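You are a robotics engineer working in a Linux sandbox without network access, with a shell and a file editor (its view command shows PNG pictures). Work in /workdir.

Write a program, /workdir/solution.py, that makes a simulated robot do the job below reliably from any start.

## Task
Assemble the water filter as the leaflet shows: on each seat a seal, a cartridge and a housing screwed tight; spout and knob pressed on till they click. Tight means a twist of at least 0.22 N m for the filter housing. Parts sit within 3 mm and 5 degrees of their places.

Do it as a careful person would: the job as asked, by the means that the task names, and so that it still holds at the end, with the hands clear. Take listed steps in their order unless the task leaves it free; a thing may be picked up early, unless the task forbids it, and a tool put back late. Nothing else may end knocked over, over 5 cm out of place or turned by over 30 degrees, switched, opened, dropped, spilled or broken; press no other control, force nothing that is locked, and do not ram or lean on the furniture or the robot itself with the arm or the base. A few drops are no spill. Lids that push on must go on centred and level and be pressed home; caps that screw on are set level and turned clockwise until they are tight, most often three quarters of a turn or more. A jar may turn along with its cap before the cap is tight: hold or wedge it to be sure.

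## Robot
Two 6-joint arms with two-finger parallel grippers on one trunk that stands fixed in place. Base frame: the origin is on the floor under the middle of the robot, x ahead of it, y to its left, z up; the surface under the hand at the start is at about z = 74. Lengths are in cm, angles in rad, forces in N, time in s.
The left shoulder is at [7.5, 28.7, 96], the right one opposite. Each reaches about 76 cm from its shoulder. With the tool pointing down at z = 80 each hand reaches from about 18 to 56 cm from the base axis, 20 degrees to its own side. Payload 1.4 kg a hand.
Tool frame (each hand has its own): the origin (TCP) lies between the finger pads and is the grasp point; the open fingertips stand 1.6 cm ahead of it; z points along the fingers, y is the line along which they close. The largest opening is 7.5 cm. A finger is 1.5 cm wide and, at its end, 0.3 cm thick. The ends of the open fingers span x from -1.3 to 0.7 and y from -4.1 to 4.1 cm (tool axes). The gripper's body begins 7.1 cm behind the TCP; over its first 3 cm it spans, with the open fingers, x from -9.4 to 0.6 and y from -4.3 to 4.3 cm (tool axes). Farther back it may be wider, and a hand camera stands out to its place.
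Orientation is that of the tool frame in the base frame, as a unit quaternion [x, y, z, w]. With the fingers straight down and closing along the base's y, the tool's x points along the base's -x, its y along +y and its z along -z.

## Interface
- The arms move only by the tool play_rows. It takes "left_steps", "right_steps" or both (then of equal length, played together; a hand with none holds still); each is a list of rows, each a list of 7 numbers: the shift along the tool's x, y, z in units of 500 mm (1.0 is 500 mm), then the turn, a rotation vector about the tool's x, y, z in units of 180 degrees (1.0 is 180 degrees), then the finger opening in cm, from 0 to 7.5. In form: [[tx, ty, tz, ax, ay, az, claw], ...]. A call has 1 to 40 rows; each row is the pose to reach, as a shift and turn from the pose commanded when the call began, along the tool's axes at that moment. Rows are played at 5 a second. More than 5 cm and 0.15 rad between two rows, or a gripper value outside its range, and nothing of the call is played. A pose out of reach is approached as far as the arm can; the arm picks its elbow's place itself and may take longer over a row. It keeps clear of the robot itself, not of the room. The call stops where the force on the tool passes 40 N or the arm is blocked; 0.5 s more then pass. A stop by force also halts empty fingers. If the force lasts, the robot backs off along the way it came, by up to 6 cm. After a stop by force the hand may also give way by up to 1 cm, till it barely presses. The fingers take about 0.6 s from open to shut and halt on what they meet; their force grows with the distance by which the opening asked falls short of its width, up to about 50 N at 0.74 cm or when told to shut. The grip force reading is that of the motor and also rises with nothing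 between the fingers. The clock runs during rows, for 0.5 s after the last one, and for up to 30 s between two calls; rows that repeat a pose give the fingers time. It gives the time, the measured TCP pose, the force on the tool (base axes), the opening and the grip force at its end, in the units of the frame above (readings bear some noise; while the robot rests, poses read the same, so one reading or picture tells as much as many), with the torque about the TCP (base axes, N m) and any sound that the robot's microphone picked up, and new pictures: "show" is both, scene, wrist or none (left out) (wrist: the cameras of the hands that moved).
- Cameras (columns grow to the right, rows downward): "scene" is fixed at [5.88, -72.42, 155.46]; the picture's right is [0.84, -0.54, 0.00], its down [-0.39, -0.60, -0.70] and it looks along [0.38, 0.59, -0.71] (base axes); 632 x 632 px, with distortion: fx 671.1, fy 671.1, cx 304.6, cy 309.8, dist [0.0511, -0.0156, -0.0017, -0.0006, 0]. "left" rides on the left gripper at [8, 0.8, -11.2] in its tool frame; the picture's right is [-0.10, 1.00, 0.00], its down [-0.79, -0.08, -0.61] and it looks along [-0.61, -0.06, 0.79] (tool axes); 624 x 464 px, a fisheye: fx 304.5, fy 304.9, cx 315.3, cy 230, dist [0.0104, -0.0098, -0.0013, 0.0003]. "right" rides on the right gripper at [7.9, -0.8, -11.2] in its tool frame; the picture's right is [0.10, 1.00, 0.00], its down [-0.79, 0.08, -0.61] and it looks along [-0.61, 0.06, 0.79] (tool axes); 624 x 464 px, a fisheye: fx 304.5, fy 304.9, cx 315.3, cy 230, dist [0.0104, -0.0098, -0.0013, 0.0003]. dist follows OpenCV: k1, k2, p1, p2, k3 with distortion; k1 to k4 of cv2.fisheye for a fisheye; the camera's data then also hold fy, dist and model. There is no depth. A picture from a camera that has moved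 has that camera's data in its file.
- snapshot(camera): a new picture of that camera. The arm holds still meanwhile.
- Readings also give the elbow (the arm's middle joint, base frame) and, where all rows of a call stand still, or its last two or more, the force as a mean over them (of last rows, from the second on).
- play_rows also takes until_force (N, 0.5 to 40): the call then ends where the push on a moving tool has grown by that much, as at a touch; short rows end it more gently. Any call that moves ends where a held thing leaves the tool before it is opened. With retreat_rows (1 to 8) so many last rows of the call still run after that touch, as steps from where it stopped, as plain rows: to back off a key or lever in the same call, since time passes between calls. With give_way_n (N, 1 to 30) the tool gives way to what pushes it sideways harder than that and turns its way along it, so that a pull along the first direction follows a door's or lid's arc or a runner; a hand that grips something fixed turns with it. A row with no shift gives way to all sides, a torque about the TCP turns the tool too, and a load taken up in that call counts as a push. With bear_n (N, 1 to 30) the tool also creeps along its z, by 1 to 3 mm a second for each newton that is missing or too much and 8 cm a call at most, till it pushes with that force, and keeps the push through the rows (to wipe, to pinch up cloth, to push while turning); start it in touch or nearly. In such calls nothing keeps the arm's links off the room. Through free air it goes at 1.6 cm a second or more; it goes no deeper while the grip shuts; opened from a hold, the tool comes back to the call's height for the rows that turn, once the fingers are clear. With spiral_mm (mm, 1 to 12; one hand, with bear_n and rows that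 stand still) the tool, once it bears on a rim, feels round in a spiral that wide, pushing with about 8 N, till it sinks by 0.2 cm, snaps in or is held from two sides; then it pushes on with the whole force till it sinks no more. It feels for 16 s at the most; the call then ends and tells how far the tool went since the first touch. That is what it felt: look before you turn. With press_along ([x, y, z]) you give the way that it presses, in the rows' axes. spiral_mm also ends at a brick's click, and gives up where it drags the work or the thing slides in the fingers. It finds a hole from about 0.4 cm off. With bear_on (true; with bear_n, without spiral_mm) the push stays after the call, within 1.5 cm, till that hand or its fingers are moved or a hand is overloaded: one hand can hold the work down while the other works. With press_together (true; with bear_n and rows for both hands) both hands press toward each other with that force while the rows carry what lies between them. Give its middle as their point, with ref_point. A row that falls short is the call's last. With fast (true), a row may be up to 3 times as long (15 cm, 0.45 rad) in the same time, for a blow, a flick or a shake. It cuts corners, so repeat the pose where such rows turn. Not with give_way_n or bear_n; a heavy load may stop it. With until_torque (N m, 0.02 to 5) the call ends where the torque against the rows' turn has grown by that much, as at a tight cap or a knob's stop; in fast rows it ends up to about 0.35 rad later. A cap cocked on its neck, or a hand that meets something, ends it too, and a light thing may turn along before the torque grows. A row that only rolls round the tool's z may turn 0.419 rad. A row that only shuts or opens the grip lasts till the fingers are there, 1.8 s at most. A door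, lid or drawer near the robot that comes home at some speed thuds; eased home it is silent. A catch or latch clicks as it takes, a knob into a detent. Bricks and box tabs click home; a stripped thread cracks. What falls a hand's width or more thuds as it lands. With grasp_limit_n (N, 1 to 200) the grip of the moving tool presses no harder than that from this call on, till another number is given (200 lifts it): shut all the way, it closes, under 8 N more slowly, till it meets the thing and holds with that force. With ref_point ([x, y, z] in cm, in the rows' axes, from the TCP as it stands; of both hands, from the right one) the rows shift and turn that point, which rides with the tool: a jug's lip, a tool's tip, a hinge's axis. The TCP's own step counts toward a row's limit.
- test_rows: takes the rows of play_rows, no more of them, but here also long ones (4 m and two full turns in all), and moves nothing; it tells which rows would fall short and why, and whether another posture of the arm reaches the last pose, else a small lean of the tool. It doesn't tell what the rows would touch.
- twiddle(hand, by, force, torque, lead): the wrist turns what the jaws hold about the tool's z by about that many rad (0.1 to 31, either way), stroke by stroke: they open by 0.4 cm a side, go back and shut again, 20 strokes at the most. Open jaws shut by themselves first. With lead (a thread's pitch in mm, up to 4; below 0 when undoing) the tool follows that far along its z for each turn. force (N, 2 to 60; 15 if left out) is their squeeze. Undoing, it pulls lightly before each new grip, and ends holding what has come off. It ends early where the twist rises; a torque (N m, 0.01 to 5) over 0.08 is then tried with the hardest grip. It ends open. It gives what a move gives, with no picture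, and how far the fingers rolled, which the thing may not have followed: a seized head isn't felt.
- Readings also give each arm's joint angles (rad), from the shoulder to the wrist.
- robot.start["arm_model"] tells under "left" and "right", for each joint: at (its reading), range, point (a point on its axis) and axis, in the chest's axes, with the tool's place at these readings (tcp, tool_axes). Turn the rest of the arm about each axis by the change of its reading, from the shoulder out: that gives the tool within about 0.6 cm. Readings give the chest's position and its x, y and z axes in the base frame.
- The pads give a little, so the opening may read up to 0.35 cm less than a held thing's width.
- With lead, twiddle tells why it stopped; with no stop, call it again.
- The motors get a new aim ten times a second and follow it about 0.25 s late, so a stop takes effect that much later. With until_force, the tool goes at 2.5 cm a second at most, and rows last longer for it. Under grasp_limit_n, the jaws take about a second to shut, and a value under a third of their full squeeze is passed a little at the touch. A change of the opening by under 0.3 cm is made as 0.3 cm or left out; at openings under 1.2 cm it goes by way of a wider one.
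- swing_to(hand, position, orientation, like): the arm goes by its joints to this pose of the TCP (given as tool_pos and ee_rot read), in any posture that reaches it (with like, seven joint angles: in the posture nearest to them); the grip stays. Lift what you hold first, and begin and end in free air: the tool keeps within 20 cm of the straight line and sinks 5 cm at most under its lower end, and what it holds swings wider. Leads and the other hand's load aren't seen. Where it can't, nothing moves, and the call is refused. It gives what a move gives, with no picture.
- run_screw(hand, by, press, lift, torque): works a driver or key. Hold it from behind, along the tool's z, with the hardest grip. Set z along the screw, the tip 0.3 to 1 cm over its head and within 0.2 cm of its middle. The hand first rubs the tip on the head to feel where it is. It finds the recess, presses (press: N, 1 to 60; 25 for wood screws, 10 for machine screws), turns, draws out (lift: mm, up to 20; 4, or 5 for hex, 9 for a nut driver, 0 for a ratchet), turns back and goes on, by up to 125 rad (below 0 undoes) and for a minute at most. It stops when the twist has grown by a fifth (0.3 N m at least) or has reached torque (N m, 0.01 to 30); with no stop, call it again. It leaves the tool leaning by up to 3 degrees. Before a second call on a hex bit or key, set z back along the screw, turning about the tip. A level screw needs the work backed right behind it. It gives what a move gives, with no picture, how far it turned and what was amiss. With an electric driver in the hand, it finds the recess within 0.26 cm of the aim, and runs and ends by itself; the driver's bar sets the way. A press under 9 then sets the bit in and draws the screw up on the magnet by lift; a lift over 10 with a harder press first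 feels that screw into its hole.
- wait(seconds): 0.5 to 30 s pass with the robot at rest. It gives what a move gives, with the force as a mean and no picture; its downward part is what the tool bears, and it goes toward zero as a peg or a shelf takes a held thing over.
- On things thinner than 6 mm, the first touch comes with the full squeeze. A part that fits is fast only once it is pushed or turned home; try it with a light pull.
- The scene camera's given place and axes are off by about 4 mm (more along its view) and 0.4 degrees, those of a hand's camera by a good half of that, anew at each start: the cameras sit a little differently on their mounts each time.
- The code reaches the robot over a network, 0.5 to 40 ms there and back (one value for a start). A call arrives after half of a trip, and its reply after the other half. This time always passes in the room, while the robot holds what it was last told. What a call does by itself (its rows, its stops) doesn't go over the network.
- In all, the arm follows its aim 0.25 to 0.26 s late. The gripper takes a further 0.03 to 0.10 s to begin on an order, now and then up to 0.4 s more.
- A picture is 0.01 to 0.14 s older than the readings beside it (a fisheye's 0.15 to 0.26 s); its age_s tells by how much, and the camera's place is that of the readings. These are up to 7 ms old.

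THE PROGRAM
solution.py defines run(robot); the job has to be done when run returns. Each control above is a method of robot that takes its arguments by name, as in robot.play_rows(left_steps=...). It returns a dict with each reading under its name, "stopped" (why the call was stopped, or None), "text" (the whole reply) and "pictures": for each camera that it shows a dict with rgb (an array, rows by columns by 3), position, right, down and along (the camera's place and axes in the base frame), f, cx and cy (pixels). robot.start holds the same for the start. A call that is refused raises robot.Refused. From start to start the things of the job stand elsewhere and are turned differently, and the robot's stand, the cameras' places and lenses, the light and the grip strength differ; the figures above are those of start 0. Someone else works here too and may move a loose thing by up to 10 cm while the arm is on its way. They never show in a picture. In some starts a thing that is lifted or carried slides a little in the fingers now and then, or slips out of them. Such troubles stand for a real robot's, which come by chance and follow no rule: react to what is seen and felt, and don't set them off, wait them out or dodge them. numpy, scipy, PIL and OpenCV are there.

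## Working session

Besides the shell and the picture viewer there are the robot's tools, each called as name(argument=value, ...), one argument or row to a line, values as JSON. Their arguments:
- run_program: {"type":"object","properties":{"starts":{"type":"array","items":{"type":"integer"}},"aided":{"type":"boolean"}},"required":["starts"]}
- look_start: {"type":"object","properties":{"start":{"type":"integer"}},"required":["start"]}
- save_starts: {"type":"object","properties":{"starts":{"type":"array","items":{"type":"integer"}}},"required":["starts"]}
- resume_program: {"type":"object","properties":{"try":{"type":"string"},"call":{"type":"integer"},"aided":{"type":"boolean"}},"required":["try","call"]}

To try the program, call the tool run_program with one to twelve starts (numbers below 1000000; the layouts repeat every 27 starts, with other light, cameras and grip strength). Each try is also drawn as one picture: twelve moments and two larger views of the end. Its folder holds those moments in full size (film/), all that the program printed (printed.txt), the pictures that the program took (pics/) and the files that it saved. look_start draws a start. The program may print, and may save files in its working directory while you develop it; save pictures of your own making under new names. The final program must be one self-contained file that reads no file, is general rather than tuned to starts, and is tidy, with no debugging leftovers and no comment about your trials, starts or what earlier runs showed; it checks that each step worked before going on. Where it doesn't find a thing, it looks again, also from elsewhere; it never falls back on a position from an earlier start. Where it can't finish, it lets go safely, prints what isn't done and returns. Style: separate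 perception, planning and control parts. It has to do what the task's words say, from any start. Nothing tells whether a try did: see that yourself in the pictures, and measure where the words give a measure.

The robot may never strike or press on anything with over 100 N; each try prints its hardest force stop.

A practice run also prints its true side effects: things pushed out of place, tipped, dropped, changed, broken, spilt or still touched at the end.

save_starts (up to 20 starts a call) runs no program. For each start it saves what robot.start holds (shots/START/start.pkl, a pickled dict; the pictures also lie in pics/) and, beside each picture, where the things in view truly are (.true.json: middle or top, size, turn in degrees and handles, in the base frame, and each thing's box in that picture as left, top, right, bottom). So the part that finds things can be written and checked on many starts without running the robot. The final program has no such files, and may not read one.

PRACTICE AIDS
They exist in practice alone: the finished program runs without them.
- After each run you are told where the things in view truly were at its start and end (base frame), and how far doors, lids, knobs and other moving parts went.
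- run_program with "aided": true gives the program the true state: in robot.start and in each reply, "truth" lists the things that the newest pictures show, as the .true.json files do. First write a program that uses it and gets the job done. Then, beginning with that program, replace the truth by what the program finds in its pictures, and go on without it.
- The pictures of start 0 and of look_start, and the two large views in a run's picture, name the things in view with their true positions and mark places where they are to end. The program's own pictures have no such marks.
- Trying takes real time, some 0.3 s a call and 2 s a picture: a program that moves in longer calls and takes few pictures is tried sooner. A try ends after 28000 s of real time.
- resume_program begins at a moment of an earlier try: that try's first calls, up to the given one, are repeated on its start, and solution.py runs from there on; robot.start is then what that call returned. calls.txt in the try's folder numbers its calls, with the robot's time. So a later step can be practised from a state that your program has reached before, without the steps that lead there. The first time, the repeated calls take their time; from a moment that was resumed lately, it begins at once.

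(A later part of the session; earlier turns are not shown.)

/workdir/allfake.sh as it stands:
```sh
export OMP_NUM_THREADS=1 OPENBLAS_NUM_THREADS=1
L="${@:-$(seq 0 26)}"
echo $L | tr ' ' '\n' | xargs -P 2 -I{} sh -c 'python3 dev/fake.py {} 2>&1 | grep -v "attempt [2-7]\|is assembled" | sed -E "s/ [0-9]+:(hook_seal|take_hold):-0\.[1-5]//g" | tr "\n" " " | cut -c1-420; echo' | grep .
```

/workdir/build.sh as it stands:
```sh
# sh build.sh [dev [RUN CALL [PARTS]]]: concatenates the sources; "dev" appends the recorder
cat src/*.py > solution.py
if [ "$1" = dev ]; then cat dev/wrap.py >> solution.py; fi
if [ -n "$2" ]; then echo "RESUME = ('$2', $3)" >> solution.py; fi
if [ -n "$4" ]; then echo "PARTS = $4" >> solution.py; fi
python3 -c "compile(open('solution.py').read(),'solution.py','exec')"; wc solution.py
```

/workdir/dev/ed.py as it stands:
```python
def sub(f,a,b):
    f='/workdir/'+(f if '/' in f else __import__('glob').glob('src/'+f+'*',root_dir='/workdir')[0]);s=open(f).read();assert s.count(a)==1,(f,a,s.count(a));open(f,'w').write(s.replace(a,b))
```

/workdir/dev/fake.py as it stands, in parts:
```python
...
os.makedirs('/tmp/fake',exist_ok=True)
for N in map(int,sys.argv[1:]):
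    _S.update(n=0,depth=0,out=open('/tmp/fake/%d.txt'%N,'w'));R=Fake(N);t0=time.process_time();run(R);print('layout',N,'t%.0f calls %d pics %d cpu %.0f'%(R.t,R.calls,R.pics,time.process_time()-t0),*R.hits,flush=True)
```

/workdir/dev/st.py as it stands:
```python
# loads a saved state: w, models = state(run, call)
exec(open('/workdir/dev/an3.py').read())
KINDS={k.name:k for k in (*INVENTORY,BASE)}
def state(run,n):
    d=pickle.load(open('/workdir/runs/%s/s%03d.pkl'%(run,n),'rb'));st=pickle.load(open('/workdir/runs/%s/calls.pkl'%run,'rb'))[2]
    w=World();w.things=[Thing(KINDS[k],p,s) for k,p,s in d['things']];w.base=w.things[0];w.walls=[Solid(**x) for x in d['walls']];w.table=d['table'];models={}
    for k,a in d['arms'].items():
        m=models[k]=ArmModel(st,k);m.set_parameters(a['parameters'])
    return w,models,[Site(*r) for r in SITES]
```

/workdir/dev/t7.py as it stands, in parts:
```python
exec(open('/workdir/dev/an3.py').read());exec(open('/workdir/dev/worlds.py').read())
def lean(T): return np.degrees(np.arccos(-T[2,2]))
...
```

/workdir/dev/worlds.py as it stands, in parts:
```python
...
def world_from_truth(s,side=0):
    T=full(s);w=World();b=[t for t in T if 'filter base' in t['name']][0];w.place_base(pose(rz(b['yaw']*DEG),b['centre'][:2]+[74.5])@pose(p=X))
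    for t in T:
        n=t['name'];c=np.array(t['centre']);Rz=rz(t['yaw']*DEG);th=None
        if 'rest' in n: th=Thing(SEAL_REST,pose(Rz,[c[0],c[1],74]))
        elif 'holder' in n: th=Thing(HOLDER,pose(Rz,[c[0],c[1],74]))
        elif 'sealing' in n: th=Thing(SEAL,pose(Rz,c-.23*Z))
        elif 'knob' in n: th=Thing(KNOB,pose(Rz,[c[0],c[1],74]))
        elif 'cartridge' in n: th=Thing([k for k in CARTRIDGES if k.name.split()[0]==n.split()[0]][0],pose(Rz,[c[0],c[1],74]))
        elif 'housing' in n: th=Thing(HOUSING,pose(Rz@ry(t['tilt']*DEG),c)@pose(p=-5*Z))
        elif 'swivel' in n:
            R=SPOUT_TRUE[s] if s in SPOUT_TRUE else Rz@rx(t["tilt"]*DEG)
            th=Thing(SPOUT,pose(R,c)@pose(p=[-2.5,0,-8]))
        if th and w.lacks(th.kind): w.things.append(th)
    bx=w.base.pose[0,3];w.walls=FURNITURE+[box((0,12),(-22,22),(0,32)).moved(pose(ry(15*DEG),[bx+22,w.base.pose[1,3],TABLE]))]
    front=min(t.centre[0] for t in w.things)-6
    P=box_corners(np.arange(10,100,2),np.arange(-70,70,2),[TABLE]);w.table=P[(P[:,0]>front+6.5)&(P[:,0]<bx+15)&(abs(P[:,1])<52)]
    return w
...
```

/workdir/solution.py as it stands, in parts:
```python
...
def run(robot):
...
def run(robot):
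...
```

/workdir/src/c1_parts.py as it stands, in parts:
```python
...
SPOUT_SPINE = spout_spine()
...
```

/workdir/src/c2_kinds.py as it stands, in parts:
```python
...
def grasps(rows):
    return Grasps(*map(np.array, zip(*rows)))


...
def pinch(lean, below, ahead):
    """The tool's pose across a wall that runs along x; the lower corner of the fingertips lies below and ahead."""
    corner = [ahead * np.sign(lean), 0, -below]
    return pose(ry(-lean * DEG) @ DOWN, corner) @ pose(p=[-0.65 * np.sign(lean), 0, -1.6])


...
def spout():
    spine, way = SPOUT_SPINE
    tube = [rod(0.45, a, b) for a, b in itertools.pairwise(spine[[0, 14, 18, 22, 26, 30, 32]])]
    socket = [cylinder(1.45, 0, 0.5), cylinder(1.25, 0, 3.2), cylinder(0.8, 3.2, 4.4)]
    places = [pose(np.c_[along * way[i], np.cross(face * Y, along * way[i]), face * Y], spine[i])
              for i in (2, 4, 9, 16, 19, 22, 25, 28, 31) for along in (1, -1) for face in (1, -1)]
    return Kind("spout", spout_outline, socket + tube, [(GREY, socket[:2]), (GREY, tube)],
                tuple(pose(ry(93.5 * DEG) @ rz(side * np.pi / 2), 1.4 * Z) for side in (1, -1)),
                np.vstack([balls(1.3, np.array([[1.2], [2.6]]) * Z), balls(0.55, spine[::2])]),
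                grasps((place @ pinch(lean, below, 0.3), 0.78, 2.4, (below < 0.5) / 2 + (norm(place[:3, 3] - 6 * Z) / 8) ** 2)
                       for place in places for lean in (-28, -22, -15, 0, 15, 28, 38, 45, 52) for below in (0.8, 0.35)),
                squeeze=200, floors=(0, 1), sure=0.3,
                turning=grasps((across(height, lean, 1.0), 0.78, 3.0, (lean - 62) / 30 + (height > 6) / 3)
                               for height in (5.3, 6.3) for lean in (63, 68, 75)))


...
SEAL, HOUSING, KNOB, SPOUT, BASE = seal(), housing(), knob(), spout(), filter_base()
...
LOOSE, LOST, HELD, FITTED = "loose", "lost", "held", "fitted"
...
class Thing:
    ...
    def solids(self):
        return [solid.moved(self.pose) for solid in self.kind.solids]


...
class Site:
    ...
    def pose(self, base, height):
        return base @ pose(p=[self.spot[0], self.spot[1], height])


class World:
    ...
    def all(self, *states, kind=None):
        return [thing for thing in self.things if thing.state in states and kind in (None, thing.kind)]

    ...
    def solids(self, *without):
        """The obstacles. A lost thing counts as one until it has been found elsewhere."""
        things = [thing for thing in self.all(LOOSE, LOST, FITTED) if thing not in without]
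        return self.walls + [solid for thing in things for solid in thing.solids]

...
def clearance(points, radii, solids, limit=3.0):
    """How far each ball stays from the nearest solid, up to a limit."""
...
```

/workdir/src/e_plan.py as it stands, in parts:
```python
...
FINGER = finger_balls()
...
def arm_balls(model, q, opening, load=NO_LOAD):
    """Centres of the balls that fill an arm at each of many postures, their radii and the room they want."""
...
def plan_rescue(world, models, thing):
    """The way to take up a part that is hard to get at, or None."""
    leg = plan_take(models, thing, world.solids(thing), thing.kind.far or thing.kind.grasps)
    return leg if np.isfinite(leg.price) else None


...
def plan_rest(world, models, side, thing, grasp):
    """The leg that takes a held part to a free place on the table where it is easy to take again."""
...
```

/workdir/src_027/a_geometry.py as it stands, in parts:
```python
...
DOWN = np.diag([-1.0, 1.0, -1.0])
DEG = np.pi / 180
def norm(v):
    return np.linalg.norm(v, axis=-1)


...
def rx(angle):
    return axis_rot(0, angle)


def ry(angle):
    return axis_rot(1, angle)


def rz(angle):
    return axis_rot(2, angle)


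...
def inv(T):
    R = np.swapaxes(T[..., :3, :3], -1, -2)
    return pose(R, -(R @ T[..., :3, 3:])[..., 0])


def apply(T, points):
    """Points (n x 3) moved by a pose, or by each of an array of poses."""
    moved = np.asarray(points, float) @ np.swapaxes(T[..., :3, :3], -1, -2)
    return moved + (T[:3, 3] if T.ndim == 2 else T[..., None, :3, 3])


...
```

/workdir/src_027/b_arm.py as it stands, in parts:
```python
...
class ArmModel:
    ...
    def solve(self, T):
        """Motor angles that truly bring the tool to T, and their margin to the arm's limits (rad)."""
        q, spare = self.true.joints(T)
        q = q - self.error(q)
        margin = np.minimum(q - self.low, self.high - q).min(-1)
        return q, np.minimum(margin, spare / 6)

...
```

```bash
cd /workdir && cat > dev/t18.py <<'E'
exec(open('/workdir/dev/st.py').read())
def lean(T): return np.degrees(np.arccos(-T[2,2]))
w,models,sites=state('027_start1',12);th=w.all(LOOSE,kind=SPOUT)[0];so=w.solids(th);spine,way=SPOUT_SPINE
print(th.pose, apply(th.pose,spine[[0,13,22,32]]))
rng=np.random.default_rng(0);n=300000
i=rng.integers(0,33,n);along=rng.choice([1,-1],n);face=-np.sign(th.pose[2,1]);l=rng.uniform(0,65,n);roll=rng.uniform(-45,45,n);mis=rng.uniform(-25,25,n);below=rng.uniform(.3,.8,n)
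place=pose(np.stack([along[:,None]*way[i],np.cross(face*Y,along[:,None]*way[i]),np.tile(face*Y,(n,1))],-1),spine[i])
place=place if (th.pose@place[0])[2,2]>0 else pose(np.stack([along[:,None]*way[i],np.cross(-face*Y,along[:,None]*way[i]),np.tile(-face*Y,(n,1))],-1),spine[i])
T=th.pose@place@pose(rz(mis*DEG)@rx(roll*DEG))@pose(ry(-l*DEG)@DOWN,np.c_[0*l+.3,0*l,-below])@pose(p=[-.65,0,-1.6])
for side,m in models.items():
    q,mar=m.solve(T);ok=np.flatnonzero((mar>.06))
    if not len(ok): continue
    P,r,room=arm_balls(m,q[ok],2.2);c=clearance(P,r,so,3);nf=2*len(FINGER);cf=c[:,:nf].min(1);cp=c[:,nf:].min(1)
    for mm,rr in ((3,3),(3,20),(3,45),(12,3),(12,45),(25,45)):
        sc=np.where((abs(mis[ok])<mm)&(abs(roll[ok])<rr)&(cf>-.1),cp,-9)
        for a in np.argsort(-sc)[:2]:
            j=ok[a]
            if sc[a]>-9: print('  ',side,mm,rr,'palm %.1f (ball %d) finger %.1f'%(cp[a],c[a,nf:].argmin(),cf[a]),'i%d l%.0f roll%.0f mis%.0f below%.1f lean%.0f margin %.2f'%(i[j],l[j],roll[j],mis[j],below[j],lean(T[j]),mar[j]),np.degrees(q[j]).round())
E
python3 dev/t18.py
```

```text
[[ 0.98 -0.01  0.18 65.59]
 [ 0.18 -0.09 -0.98 -9.57]
 [ 0.02  1.   -0.08 75.44]
 [ 0.    0.    0.    1.  ]] [[ 66.39 -13.88  75.08]
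 [ 67.78 -21.32  74.45]
 [ 71.39 -24.31  74.22]
 [ 73.59 -19.74  74.63]]
   right 3 3 palm -0.9 (ball 20) finger -0.0 i24 l51 roll-0 mis0 below0.3 lean54 margin 0.27 [ -1.  79. -48. -80.  27.  19.]
   right 3 3 palm -1.0 (ball 15) finger -0.1 i24 l53 roll-1 mis2 below0.4 lean56 margin 0.33 [ -1.  78. -44. -83.  28.  21.]
   right 3 20 palm 3.0 (ball 0) finger -0.0 i5 l13 roll-20 mis-1 below0.5 lean27 margin 0.06 [ 12.  80. -62. -40.  14.  86.]
   right 3 20 palm 3.0 (ball 0) finger 0.1 i3 l19 roll-20 mis-2 below0.4 lean32 margin 0.11 [ 12.  78. -58. -43.  20.  85.]
   right 3 45 palm 3.0 (ball 0) finger -0.1 i8 l23 roll-24 mis-0 below0.3 lean37 margin 0.30 [  7.  73. -46. -51.  27.  91.]
   right 3 45 palm 3.0 (ball 0) finger 0.1 i4 l31 roll-22 mis-1 below0.4 lean42 margin 0.16 [  7.  77. -54. -46.  35.  91.]
   right 12 3 palm 0.0 (ball 19) finger -0.1 i18 l43 roll-3 mis8 below0.3 lean41 margin 0.20 [  9.  77. -51. -62. -23. -29.]
   right 12 3 palm -0.9 (ball 22) finger -0.1 i25 l54 roll-1 mis-11 below0.4 lean57 margin 0.35 [ -1.  78. -44. -86.  28.  18.]
   right 12 45 palm 3.0 (ball 0) finger -0.1 i7 l36 roll-26 mis4 below0.3 lean48 margin 0.15 [  3.  79. -55. -44.  42. 102.]
   right 12 45 palm 3.0 (ball 0) finger -0.1 i4 l4 roll27 mis12 below0.3 lean29 margin 0.35 [  6.  73. -44. -58.   6. -78.]
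   right 25 45 palm 3.0 (ball 0) finger -0.0 i4 l12 roll20 mis8 below0.4 lean23 margin 0.09 [ 10.  79. -59. -43.  -7. -83.]
   right 25 45 palm 3.0 (ball 0) finger 0.0 i7 l33 roll-22 mis-7 below0.3 lean44 margin 0.28 [  5.  74. -47. -53.  35.  86.]
```

```bash
cd /workdir && python3 - <<'E'
exec(open('dev/ed.py').read())
sub('c2','''                               for height in (5.3, 6.3) for lean in (63, 68, 75)))''','''                               for height in (5.3, 6.3) for lean in (63, 68, 75)),
                far=grasps((place @ pose(rx(roll * DEG)) @ pinch(lean, 0.45, 0.3), 0.78, 2.4,
                            abs(roll) / 30 + (norm(place[:3, 3] - 6 * Z) / 8) ** 2)
                           for place in places for lean in range(-30, 56, 5) for roll in range(-27, 28, 9)))''')
sub('dev/worlds.py','Rz@rx(t["tilt"]*DEG)','Rz@rx(t["tilt"]*DEG*(-1 if os.environ.get("FLIP") else 1))')
E
grep -n "^def r[xyz]\|^r[xyz]" src/a_geometry.py; cat > /tmp/x.py <<'E'
exec(open('/workdir/dev/st.py').read())
w,models,sites=state('027_start1',12);t=w.all(LOOSE,kind=SPOUT)[0];t0=time.time();l=plan_rescue(w,models,t);print(l.price,l.side,l.take,time.time()-t0)
r=plan_rest(w,models,l.side,t,grasps([(inv(t.pose)@l.take,l.width,l.opening,0.)]));print(r.price,r.leave,time.time()-t0)
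E
python3 /tmp/x.py; FLIP=1 sh allfake.sh | sed -E 's/ [0-9]+:(let_go|set_down):-0\.[1-6]//g'
```

```text
74:def rx(angle):
78:def ry(angle):
82:def rz(angle):
1.9411517107965328 right [[  0.43  -0.87   0.23  66.11]
 [ -0.65  -0.12   0.75 -15.44]
 [ -0.63  -0.47  -0.62  76.01]
 [  0.     0.     0.     1.  ]] 0.020009517669677734
1.6032969408047275 [[ -0.29   0.89  -0.35  37.07]
 [  0.73  -0.03  -0.68 -62.13]
 [ -0.62  -0.45  -0.64  76.11]
 [  0.     0.     0.     1.  ]] 0.3485715389251709
layout 1 t932 calls 314 pics 104 cpu 8 
layout 0 t957 calls 322 pics 109 cpu 15 227:insert:-0.6 
layout 2 t913 calls 289 pics 104 cpu 12 263:travel:-0.7 
layout 3 t1067 calls 390 pics 111 cpu 11 
layout 4 t974 calls 326 pics 114 cpu 19 
layout 5 t1038 calls 361 pics 119 cpu 19 
layout 6 t880 calls 288 pics 99 cpu 8 
layout 8 t1067 calls 378 pics 113 cpu 11 
layout 7 t1035 calls 345 pics 119 cpu 14 
layout 10 t887 calls 302 pics 99 cpu 7 277:travel:-1.4 
layout 9 t897 calls 295 pics 104 cpu 16 
layout 11 t924 calls 322 pics 104 cpu 10 
layout 13 t889 calls 298 pics 99 cpu 10 271:travel:-1.2 
layout 12 t928 calls 293 pics 104 cpu 11 
layout 14 t901 calls 281 pics 104 cpu 12 
layout 15 t942 calls 300 pics 109 cpu 17 276:set_down:-0.7 
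layout 16 t892 calls 288 pics 104 cpu 10 
layout 18 t986 calls 355 pics 99 cpu 8 
layout 17 t957 calls 319 pics 109 cpu 14 
layout 19 t898 calls 277 pics 104 cpu 10 
layout 20 t908 calls 297 pics 104 cpu 13 
layout 21 t899 calls 297 pics 104 cpu 11 
layout 22 t971 calls 325 pics 109 cpu 12 
layout 23 t975 calls 340 pics 106 cpu 9 
layout 24 t850 calls 285 pics 94 cpu 6 
layout 25 t951 calls 330 pics 101 cpu 8 
layout 26 t928 calls 296 pics 109 cpu 20 
```

```bash
cd /workdir && awk '/===== spout/{c=1} c' /tmp/fake/10.txt | cut -c1-170 | head -24;  awk '/===== spout/{c=1} c' /tmp/fake/2.txt | cut -c1-170 | head -24
```

```text
271 ===== spout t795 cpu5
271 plan_leg right 10.1 [72.92 -21.21 75.2] lean53 o2.4 -> [54.34 -31.16 75.64] lean50 
273 pick_up t799
273  follow spout [0. 0. 0.]   
274  follow spout [0. 0. 0.]   
276  shut w0.78 of 0.78 
277  fit_held KEPT  w0.78 
277 plan_leg right 4.9 [72.92 -21.21 79.2] lean53 o2.4 -> [54.34 -31.16 75.64] lean50 
278 fit_held KEPT  w0.78 
278 set_down t816
279  fit_held KEPT  w0.78 
280  let_go lag [0. 0. 0.]
282 plan_leg right 1.2 [56. -38. 74.91] lean31 o2.4 -> site lean62 
283 pick_up t831
283  follow spout [0. 0. 0.]   
284  follow spout [0. 0. 0.]   
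286  shut w0.78 of 0.78 
287  fit_held KEPT  w0.78 
287 plan_leg right 1.2 [56. -38. 78.91] lean31 o2.4 -> site lean62 
288 fit_held KEPT  w0.78 
288 sight_base [0. 0. 0.] 0.0  held at [14.78 -8.17 13.29] tilt [-4. 30.] 
288 put_on t848
289  fit_held KEPT  w0.78 
289  fit_held KEPT  w0.78 
257 ===== spout t810 cpu10
257 plan_leg right 7.0 [62.01 -9.98 75.5] lean32 o2.4 -> [30.52 -23.51 75.98] lean31 
259 pick_up t815
259  follow spout [0. 0. 0.]   
260  follow spout [0. 0. 0.]   
262  shut w0.78 of 0.78 
263  fit_held KEPT  w0.78 
263 plan_leg right 4.4 [62. -9.98 79.5] lean31 o2.4 -> [30.52 -23.51 75.98] lean31 
264 fit_held KEPT  w0.78 
264 set_down t832
265  fit_held KEPT  w0.78 
266  let_go lag [0. 0. 0.]
268 plan_leg right 1.2 [28. -26. 74.91] lean31 o2.4 -> site lean62 
269 pick_up t849
269  follow spout [0. 0. 0.]   
270  follow spout [0. 0. 0.]   
272  shut w0.78 of 0.78 
273  fit_held KEPT  w0.78 
273 plan_leg right 1.2 [28. -26. 78.91] lean31 o2.4 -> site lean61 
274 fit_held KEPT  w0.78 
274 sight_base [0. 0. 0.] 0.0  held at [16.22 -7.89 13.29] tilt [-8. 29.] 
274 put_on t866
275  fit_held KEPT  w0.78 
275  fit_held KEPT  w0.78 
```

```bash
cd /workdir && sed 's/^for N in map/_pt=plan_transit\ndef plan_transit(m,a,b,o,l,so):\n    W=_pt(m,a,b,o,l,so);Q=np.vstack([np.linspace(x,y,60) for x,y in zip(W,W[1:])]);P,r,_=arm_balls(m,Q,o,l);c=clearance(P,r,so)\n    if c.min()<0 and _S["n"]>60: i,j=np.unravel_index(c.argmin(),c.shape);print(_S["n"],len(W),"ball",j,len(r),P[i,j],c.min(1)[::4].round(1))\n    return W\nfor N in map/' dev/fake.py > /tmp/fake2.py; FLIP=1 python3 /tmp/fake2.py 10 2 13
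```

```text
277 4 ball 101 118 [ 78.08 -17.1   79.5 ] [-2.  -1.8 -1.5 -1.3 -1.  -0.8 -0.5 -0.2  0.1  0.4  0.8  1.1  1.5  1.9  2.3  2.6  3.   3.   3.   3.   3.   3.   3.   3.   3.   3.   3.   3.   3.   3.   3.   3.   3.   3.   3.   3.   3.   3.   3.   3.   3.   3.   3.   3.   3. ]
The water filter is assembled.
layout 10 t887 calls 302 pics 99 cpu 7 15:take_hold:-0.1 36:let_go:-0.1 46:hook_seal:-0.2 48:let_go:-0.1 274:take_hold:-0.1 277:travel:-1.4 279:set_down:-0.6 280:let_go:-0.2 284:take_hold:-0.2
263 4 ball 85 118 [ 67.43 -14.77  79.97] [-1.5 -1.3 -1.1 -0.9 -0.7 -0.4 -0.2  0.   0.3  0.5  0.8  1.   1.3  1.5  1.8  2.   3.   2.   3.   3.   3.   3.   3.   3.   3.   3.   3.   3.   3.   3.   3.   3.   3.   3.   3.   3.   3.   3.   3.   3.   3.   3.   3.   3.   3. ]
The water filter is assembled.
layout 2 t913 calls 289 pics 104 cpu 10 15:take_hold:-0.2 22:let_go:-0.1 29:take_hold:-0.2 36:let_go:-0.1 49:let_go:-0.1 239:take_hold:-0.1 263:travel:-0.7 265:set_down:-0.1
271 4 ball 99 118 [ 73.21 -19.06  79.36] [-1.9 -1.5 -1.1 -0.8 -0.3  0.4  1.1  1.9  2.6  3.   3.   3.   3.   3.   3.   3.   3.   3.   3.   3.   3.   3.   3.   3.   3.   3.   3.   3.   3.   3.   3.   3.   3.   3.   3.   3.   3.   3.   3.   3.   3.   3.   3.   3.   3. ]
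The water filter is assembled.
layout 13 t889 calls 298 pics 99 cpu 8 15:take_hold:-0.2 22:let_go:-0.1 34:let_go:-0.1 48:let_go:-0.1 271:travel:-1.2 273:set_down:-0.5
```

```bash
cd /workdir && df -h . | tail -1; du -sh runs; sh build.sh dev && python3 - <<'E'
import subprocess,sys
print(subprocess.run('python3 -m pyflakes solution.py',shell=True,capture_output=True,text=True).stdout[:1500])
E
cat dev/replay.py | head -30
```

```text
/dev/vda        252G  4.1G   78G   6% /
1.4G	runs
  2626  16201 125954 solution.py

# replay.py RUN [FROM_STATE_CALL] [STOP_CALL]: runs the current sources on a recorded try's replies; exec-able (leaves rig, L, VIEWS)
exec(open('/workdir/dev/an3.py').read());exec(compile(open('/workdir/dev/wrap.py').read(),'wrap.py','exec'))
class Stopped(BaseException): pass
def replay(name,state=0,stop=10**6,out=sys.stdout):
    global RESUME,L,VIEWS
    L=calls(name);d='/workdir/runs/'+name;first=int(open(d+'/out.txt').readline().split()[0]) if os.path.exists(d+'/from.txt') else 0
    for n,(_,_,r) in enumerate(L):
        for c,p in r['pictures'].items(): p['file']=d+'/c%03d_%s.png'%(n+first,c)
    L=[None]*first+L;state=state or first;VIEWS={}
    class R:
        offline=1;Refused=type('Refused',(Exception,),{});start=L[state][2]
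        def go(s,name,kw):
            n=_S['n']+1
            if n>=len(L) or n>stop: raise Stopped()
            k=[x for x in kw if 'steps' in x]
            if L[n][0]!=name or k and (k[0] not in L[n][1] or np.shape(kw[k[0]])!=np.shape(L[n][1][k[0]]) or abs(np.subtract(kw[k[0]],L[n][1][k[0]])).max()>.02): print('diverged at',n);raise Stopped()
            return L[n][2]
        def play_rows(s,**kw): return s.go('play_rows',kw)
        def snapshot(s,**kw): return s.go('snapshot',kw)
    RESUME=(name,state) if state else None;_S.update(n=0,depth=0,out=out);os.makedirs('/tmp/fake',exist_ok=True);os.chdir('/tmp/fake')
    try: run(R())
    except Stopped: pass
    return _S['rig']
_view=Eyes.view
def _v(s,*a):
    v=_view(s,*a);VIEWS[_S['n']]=v;return v
Eyes.view=_v
if sys.argv[0].endswith('replay.py'): replay(sys.argv[1],*map(int,sys.argv[2:]))
```

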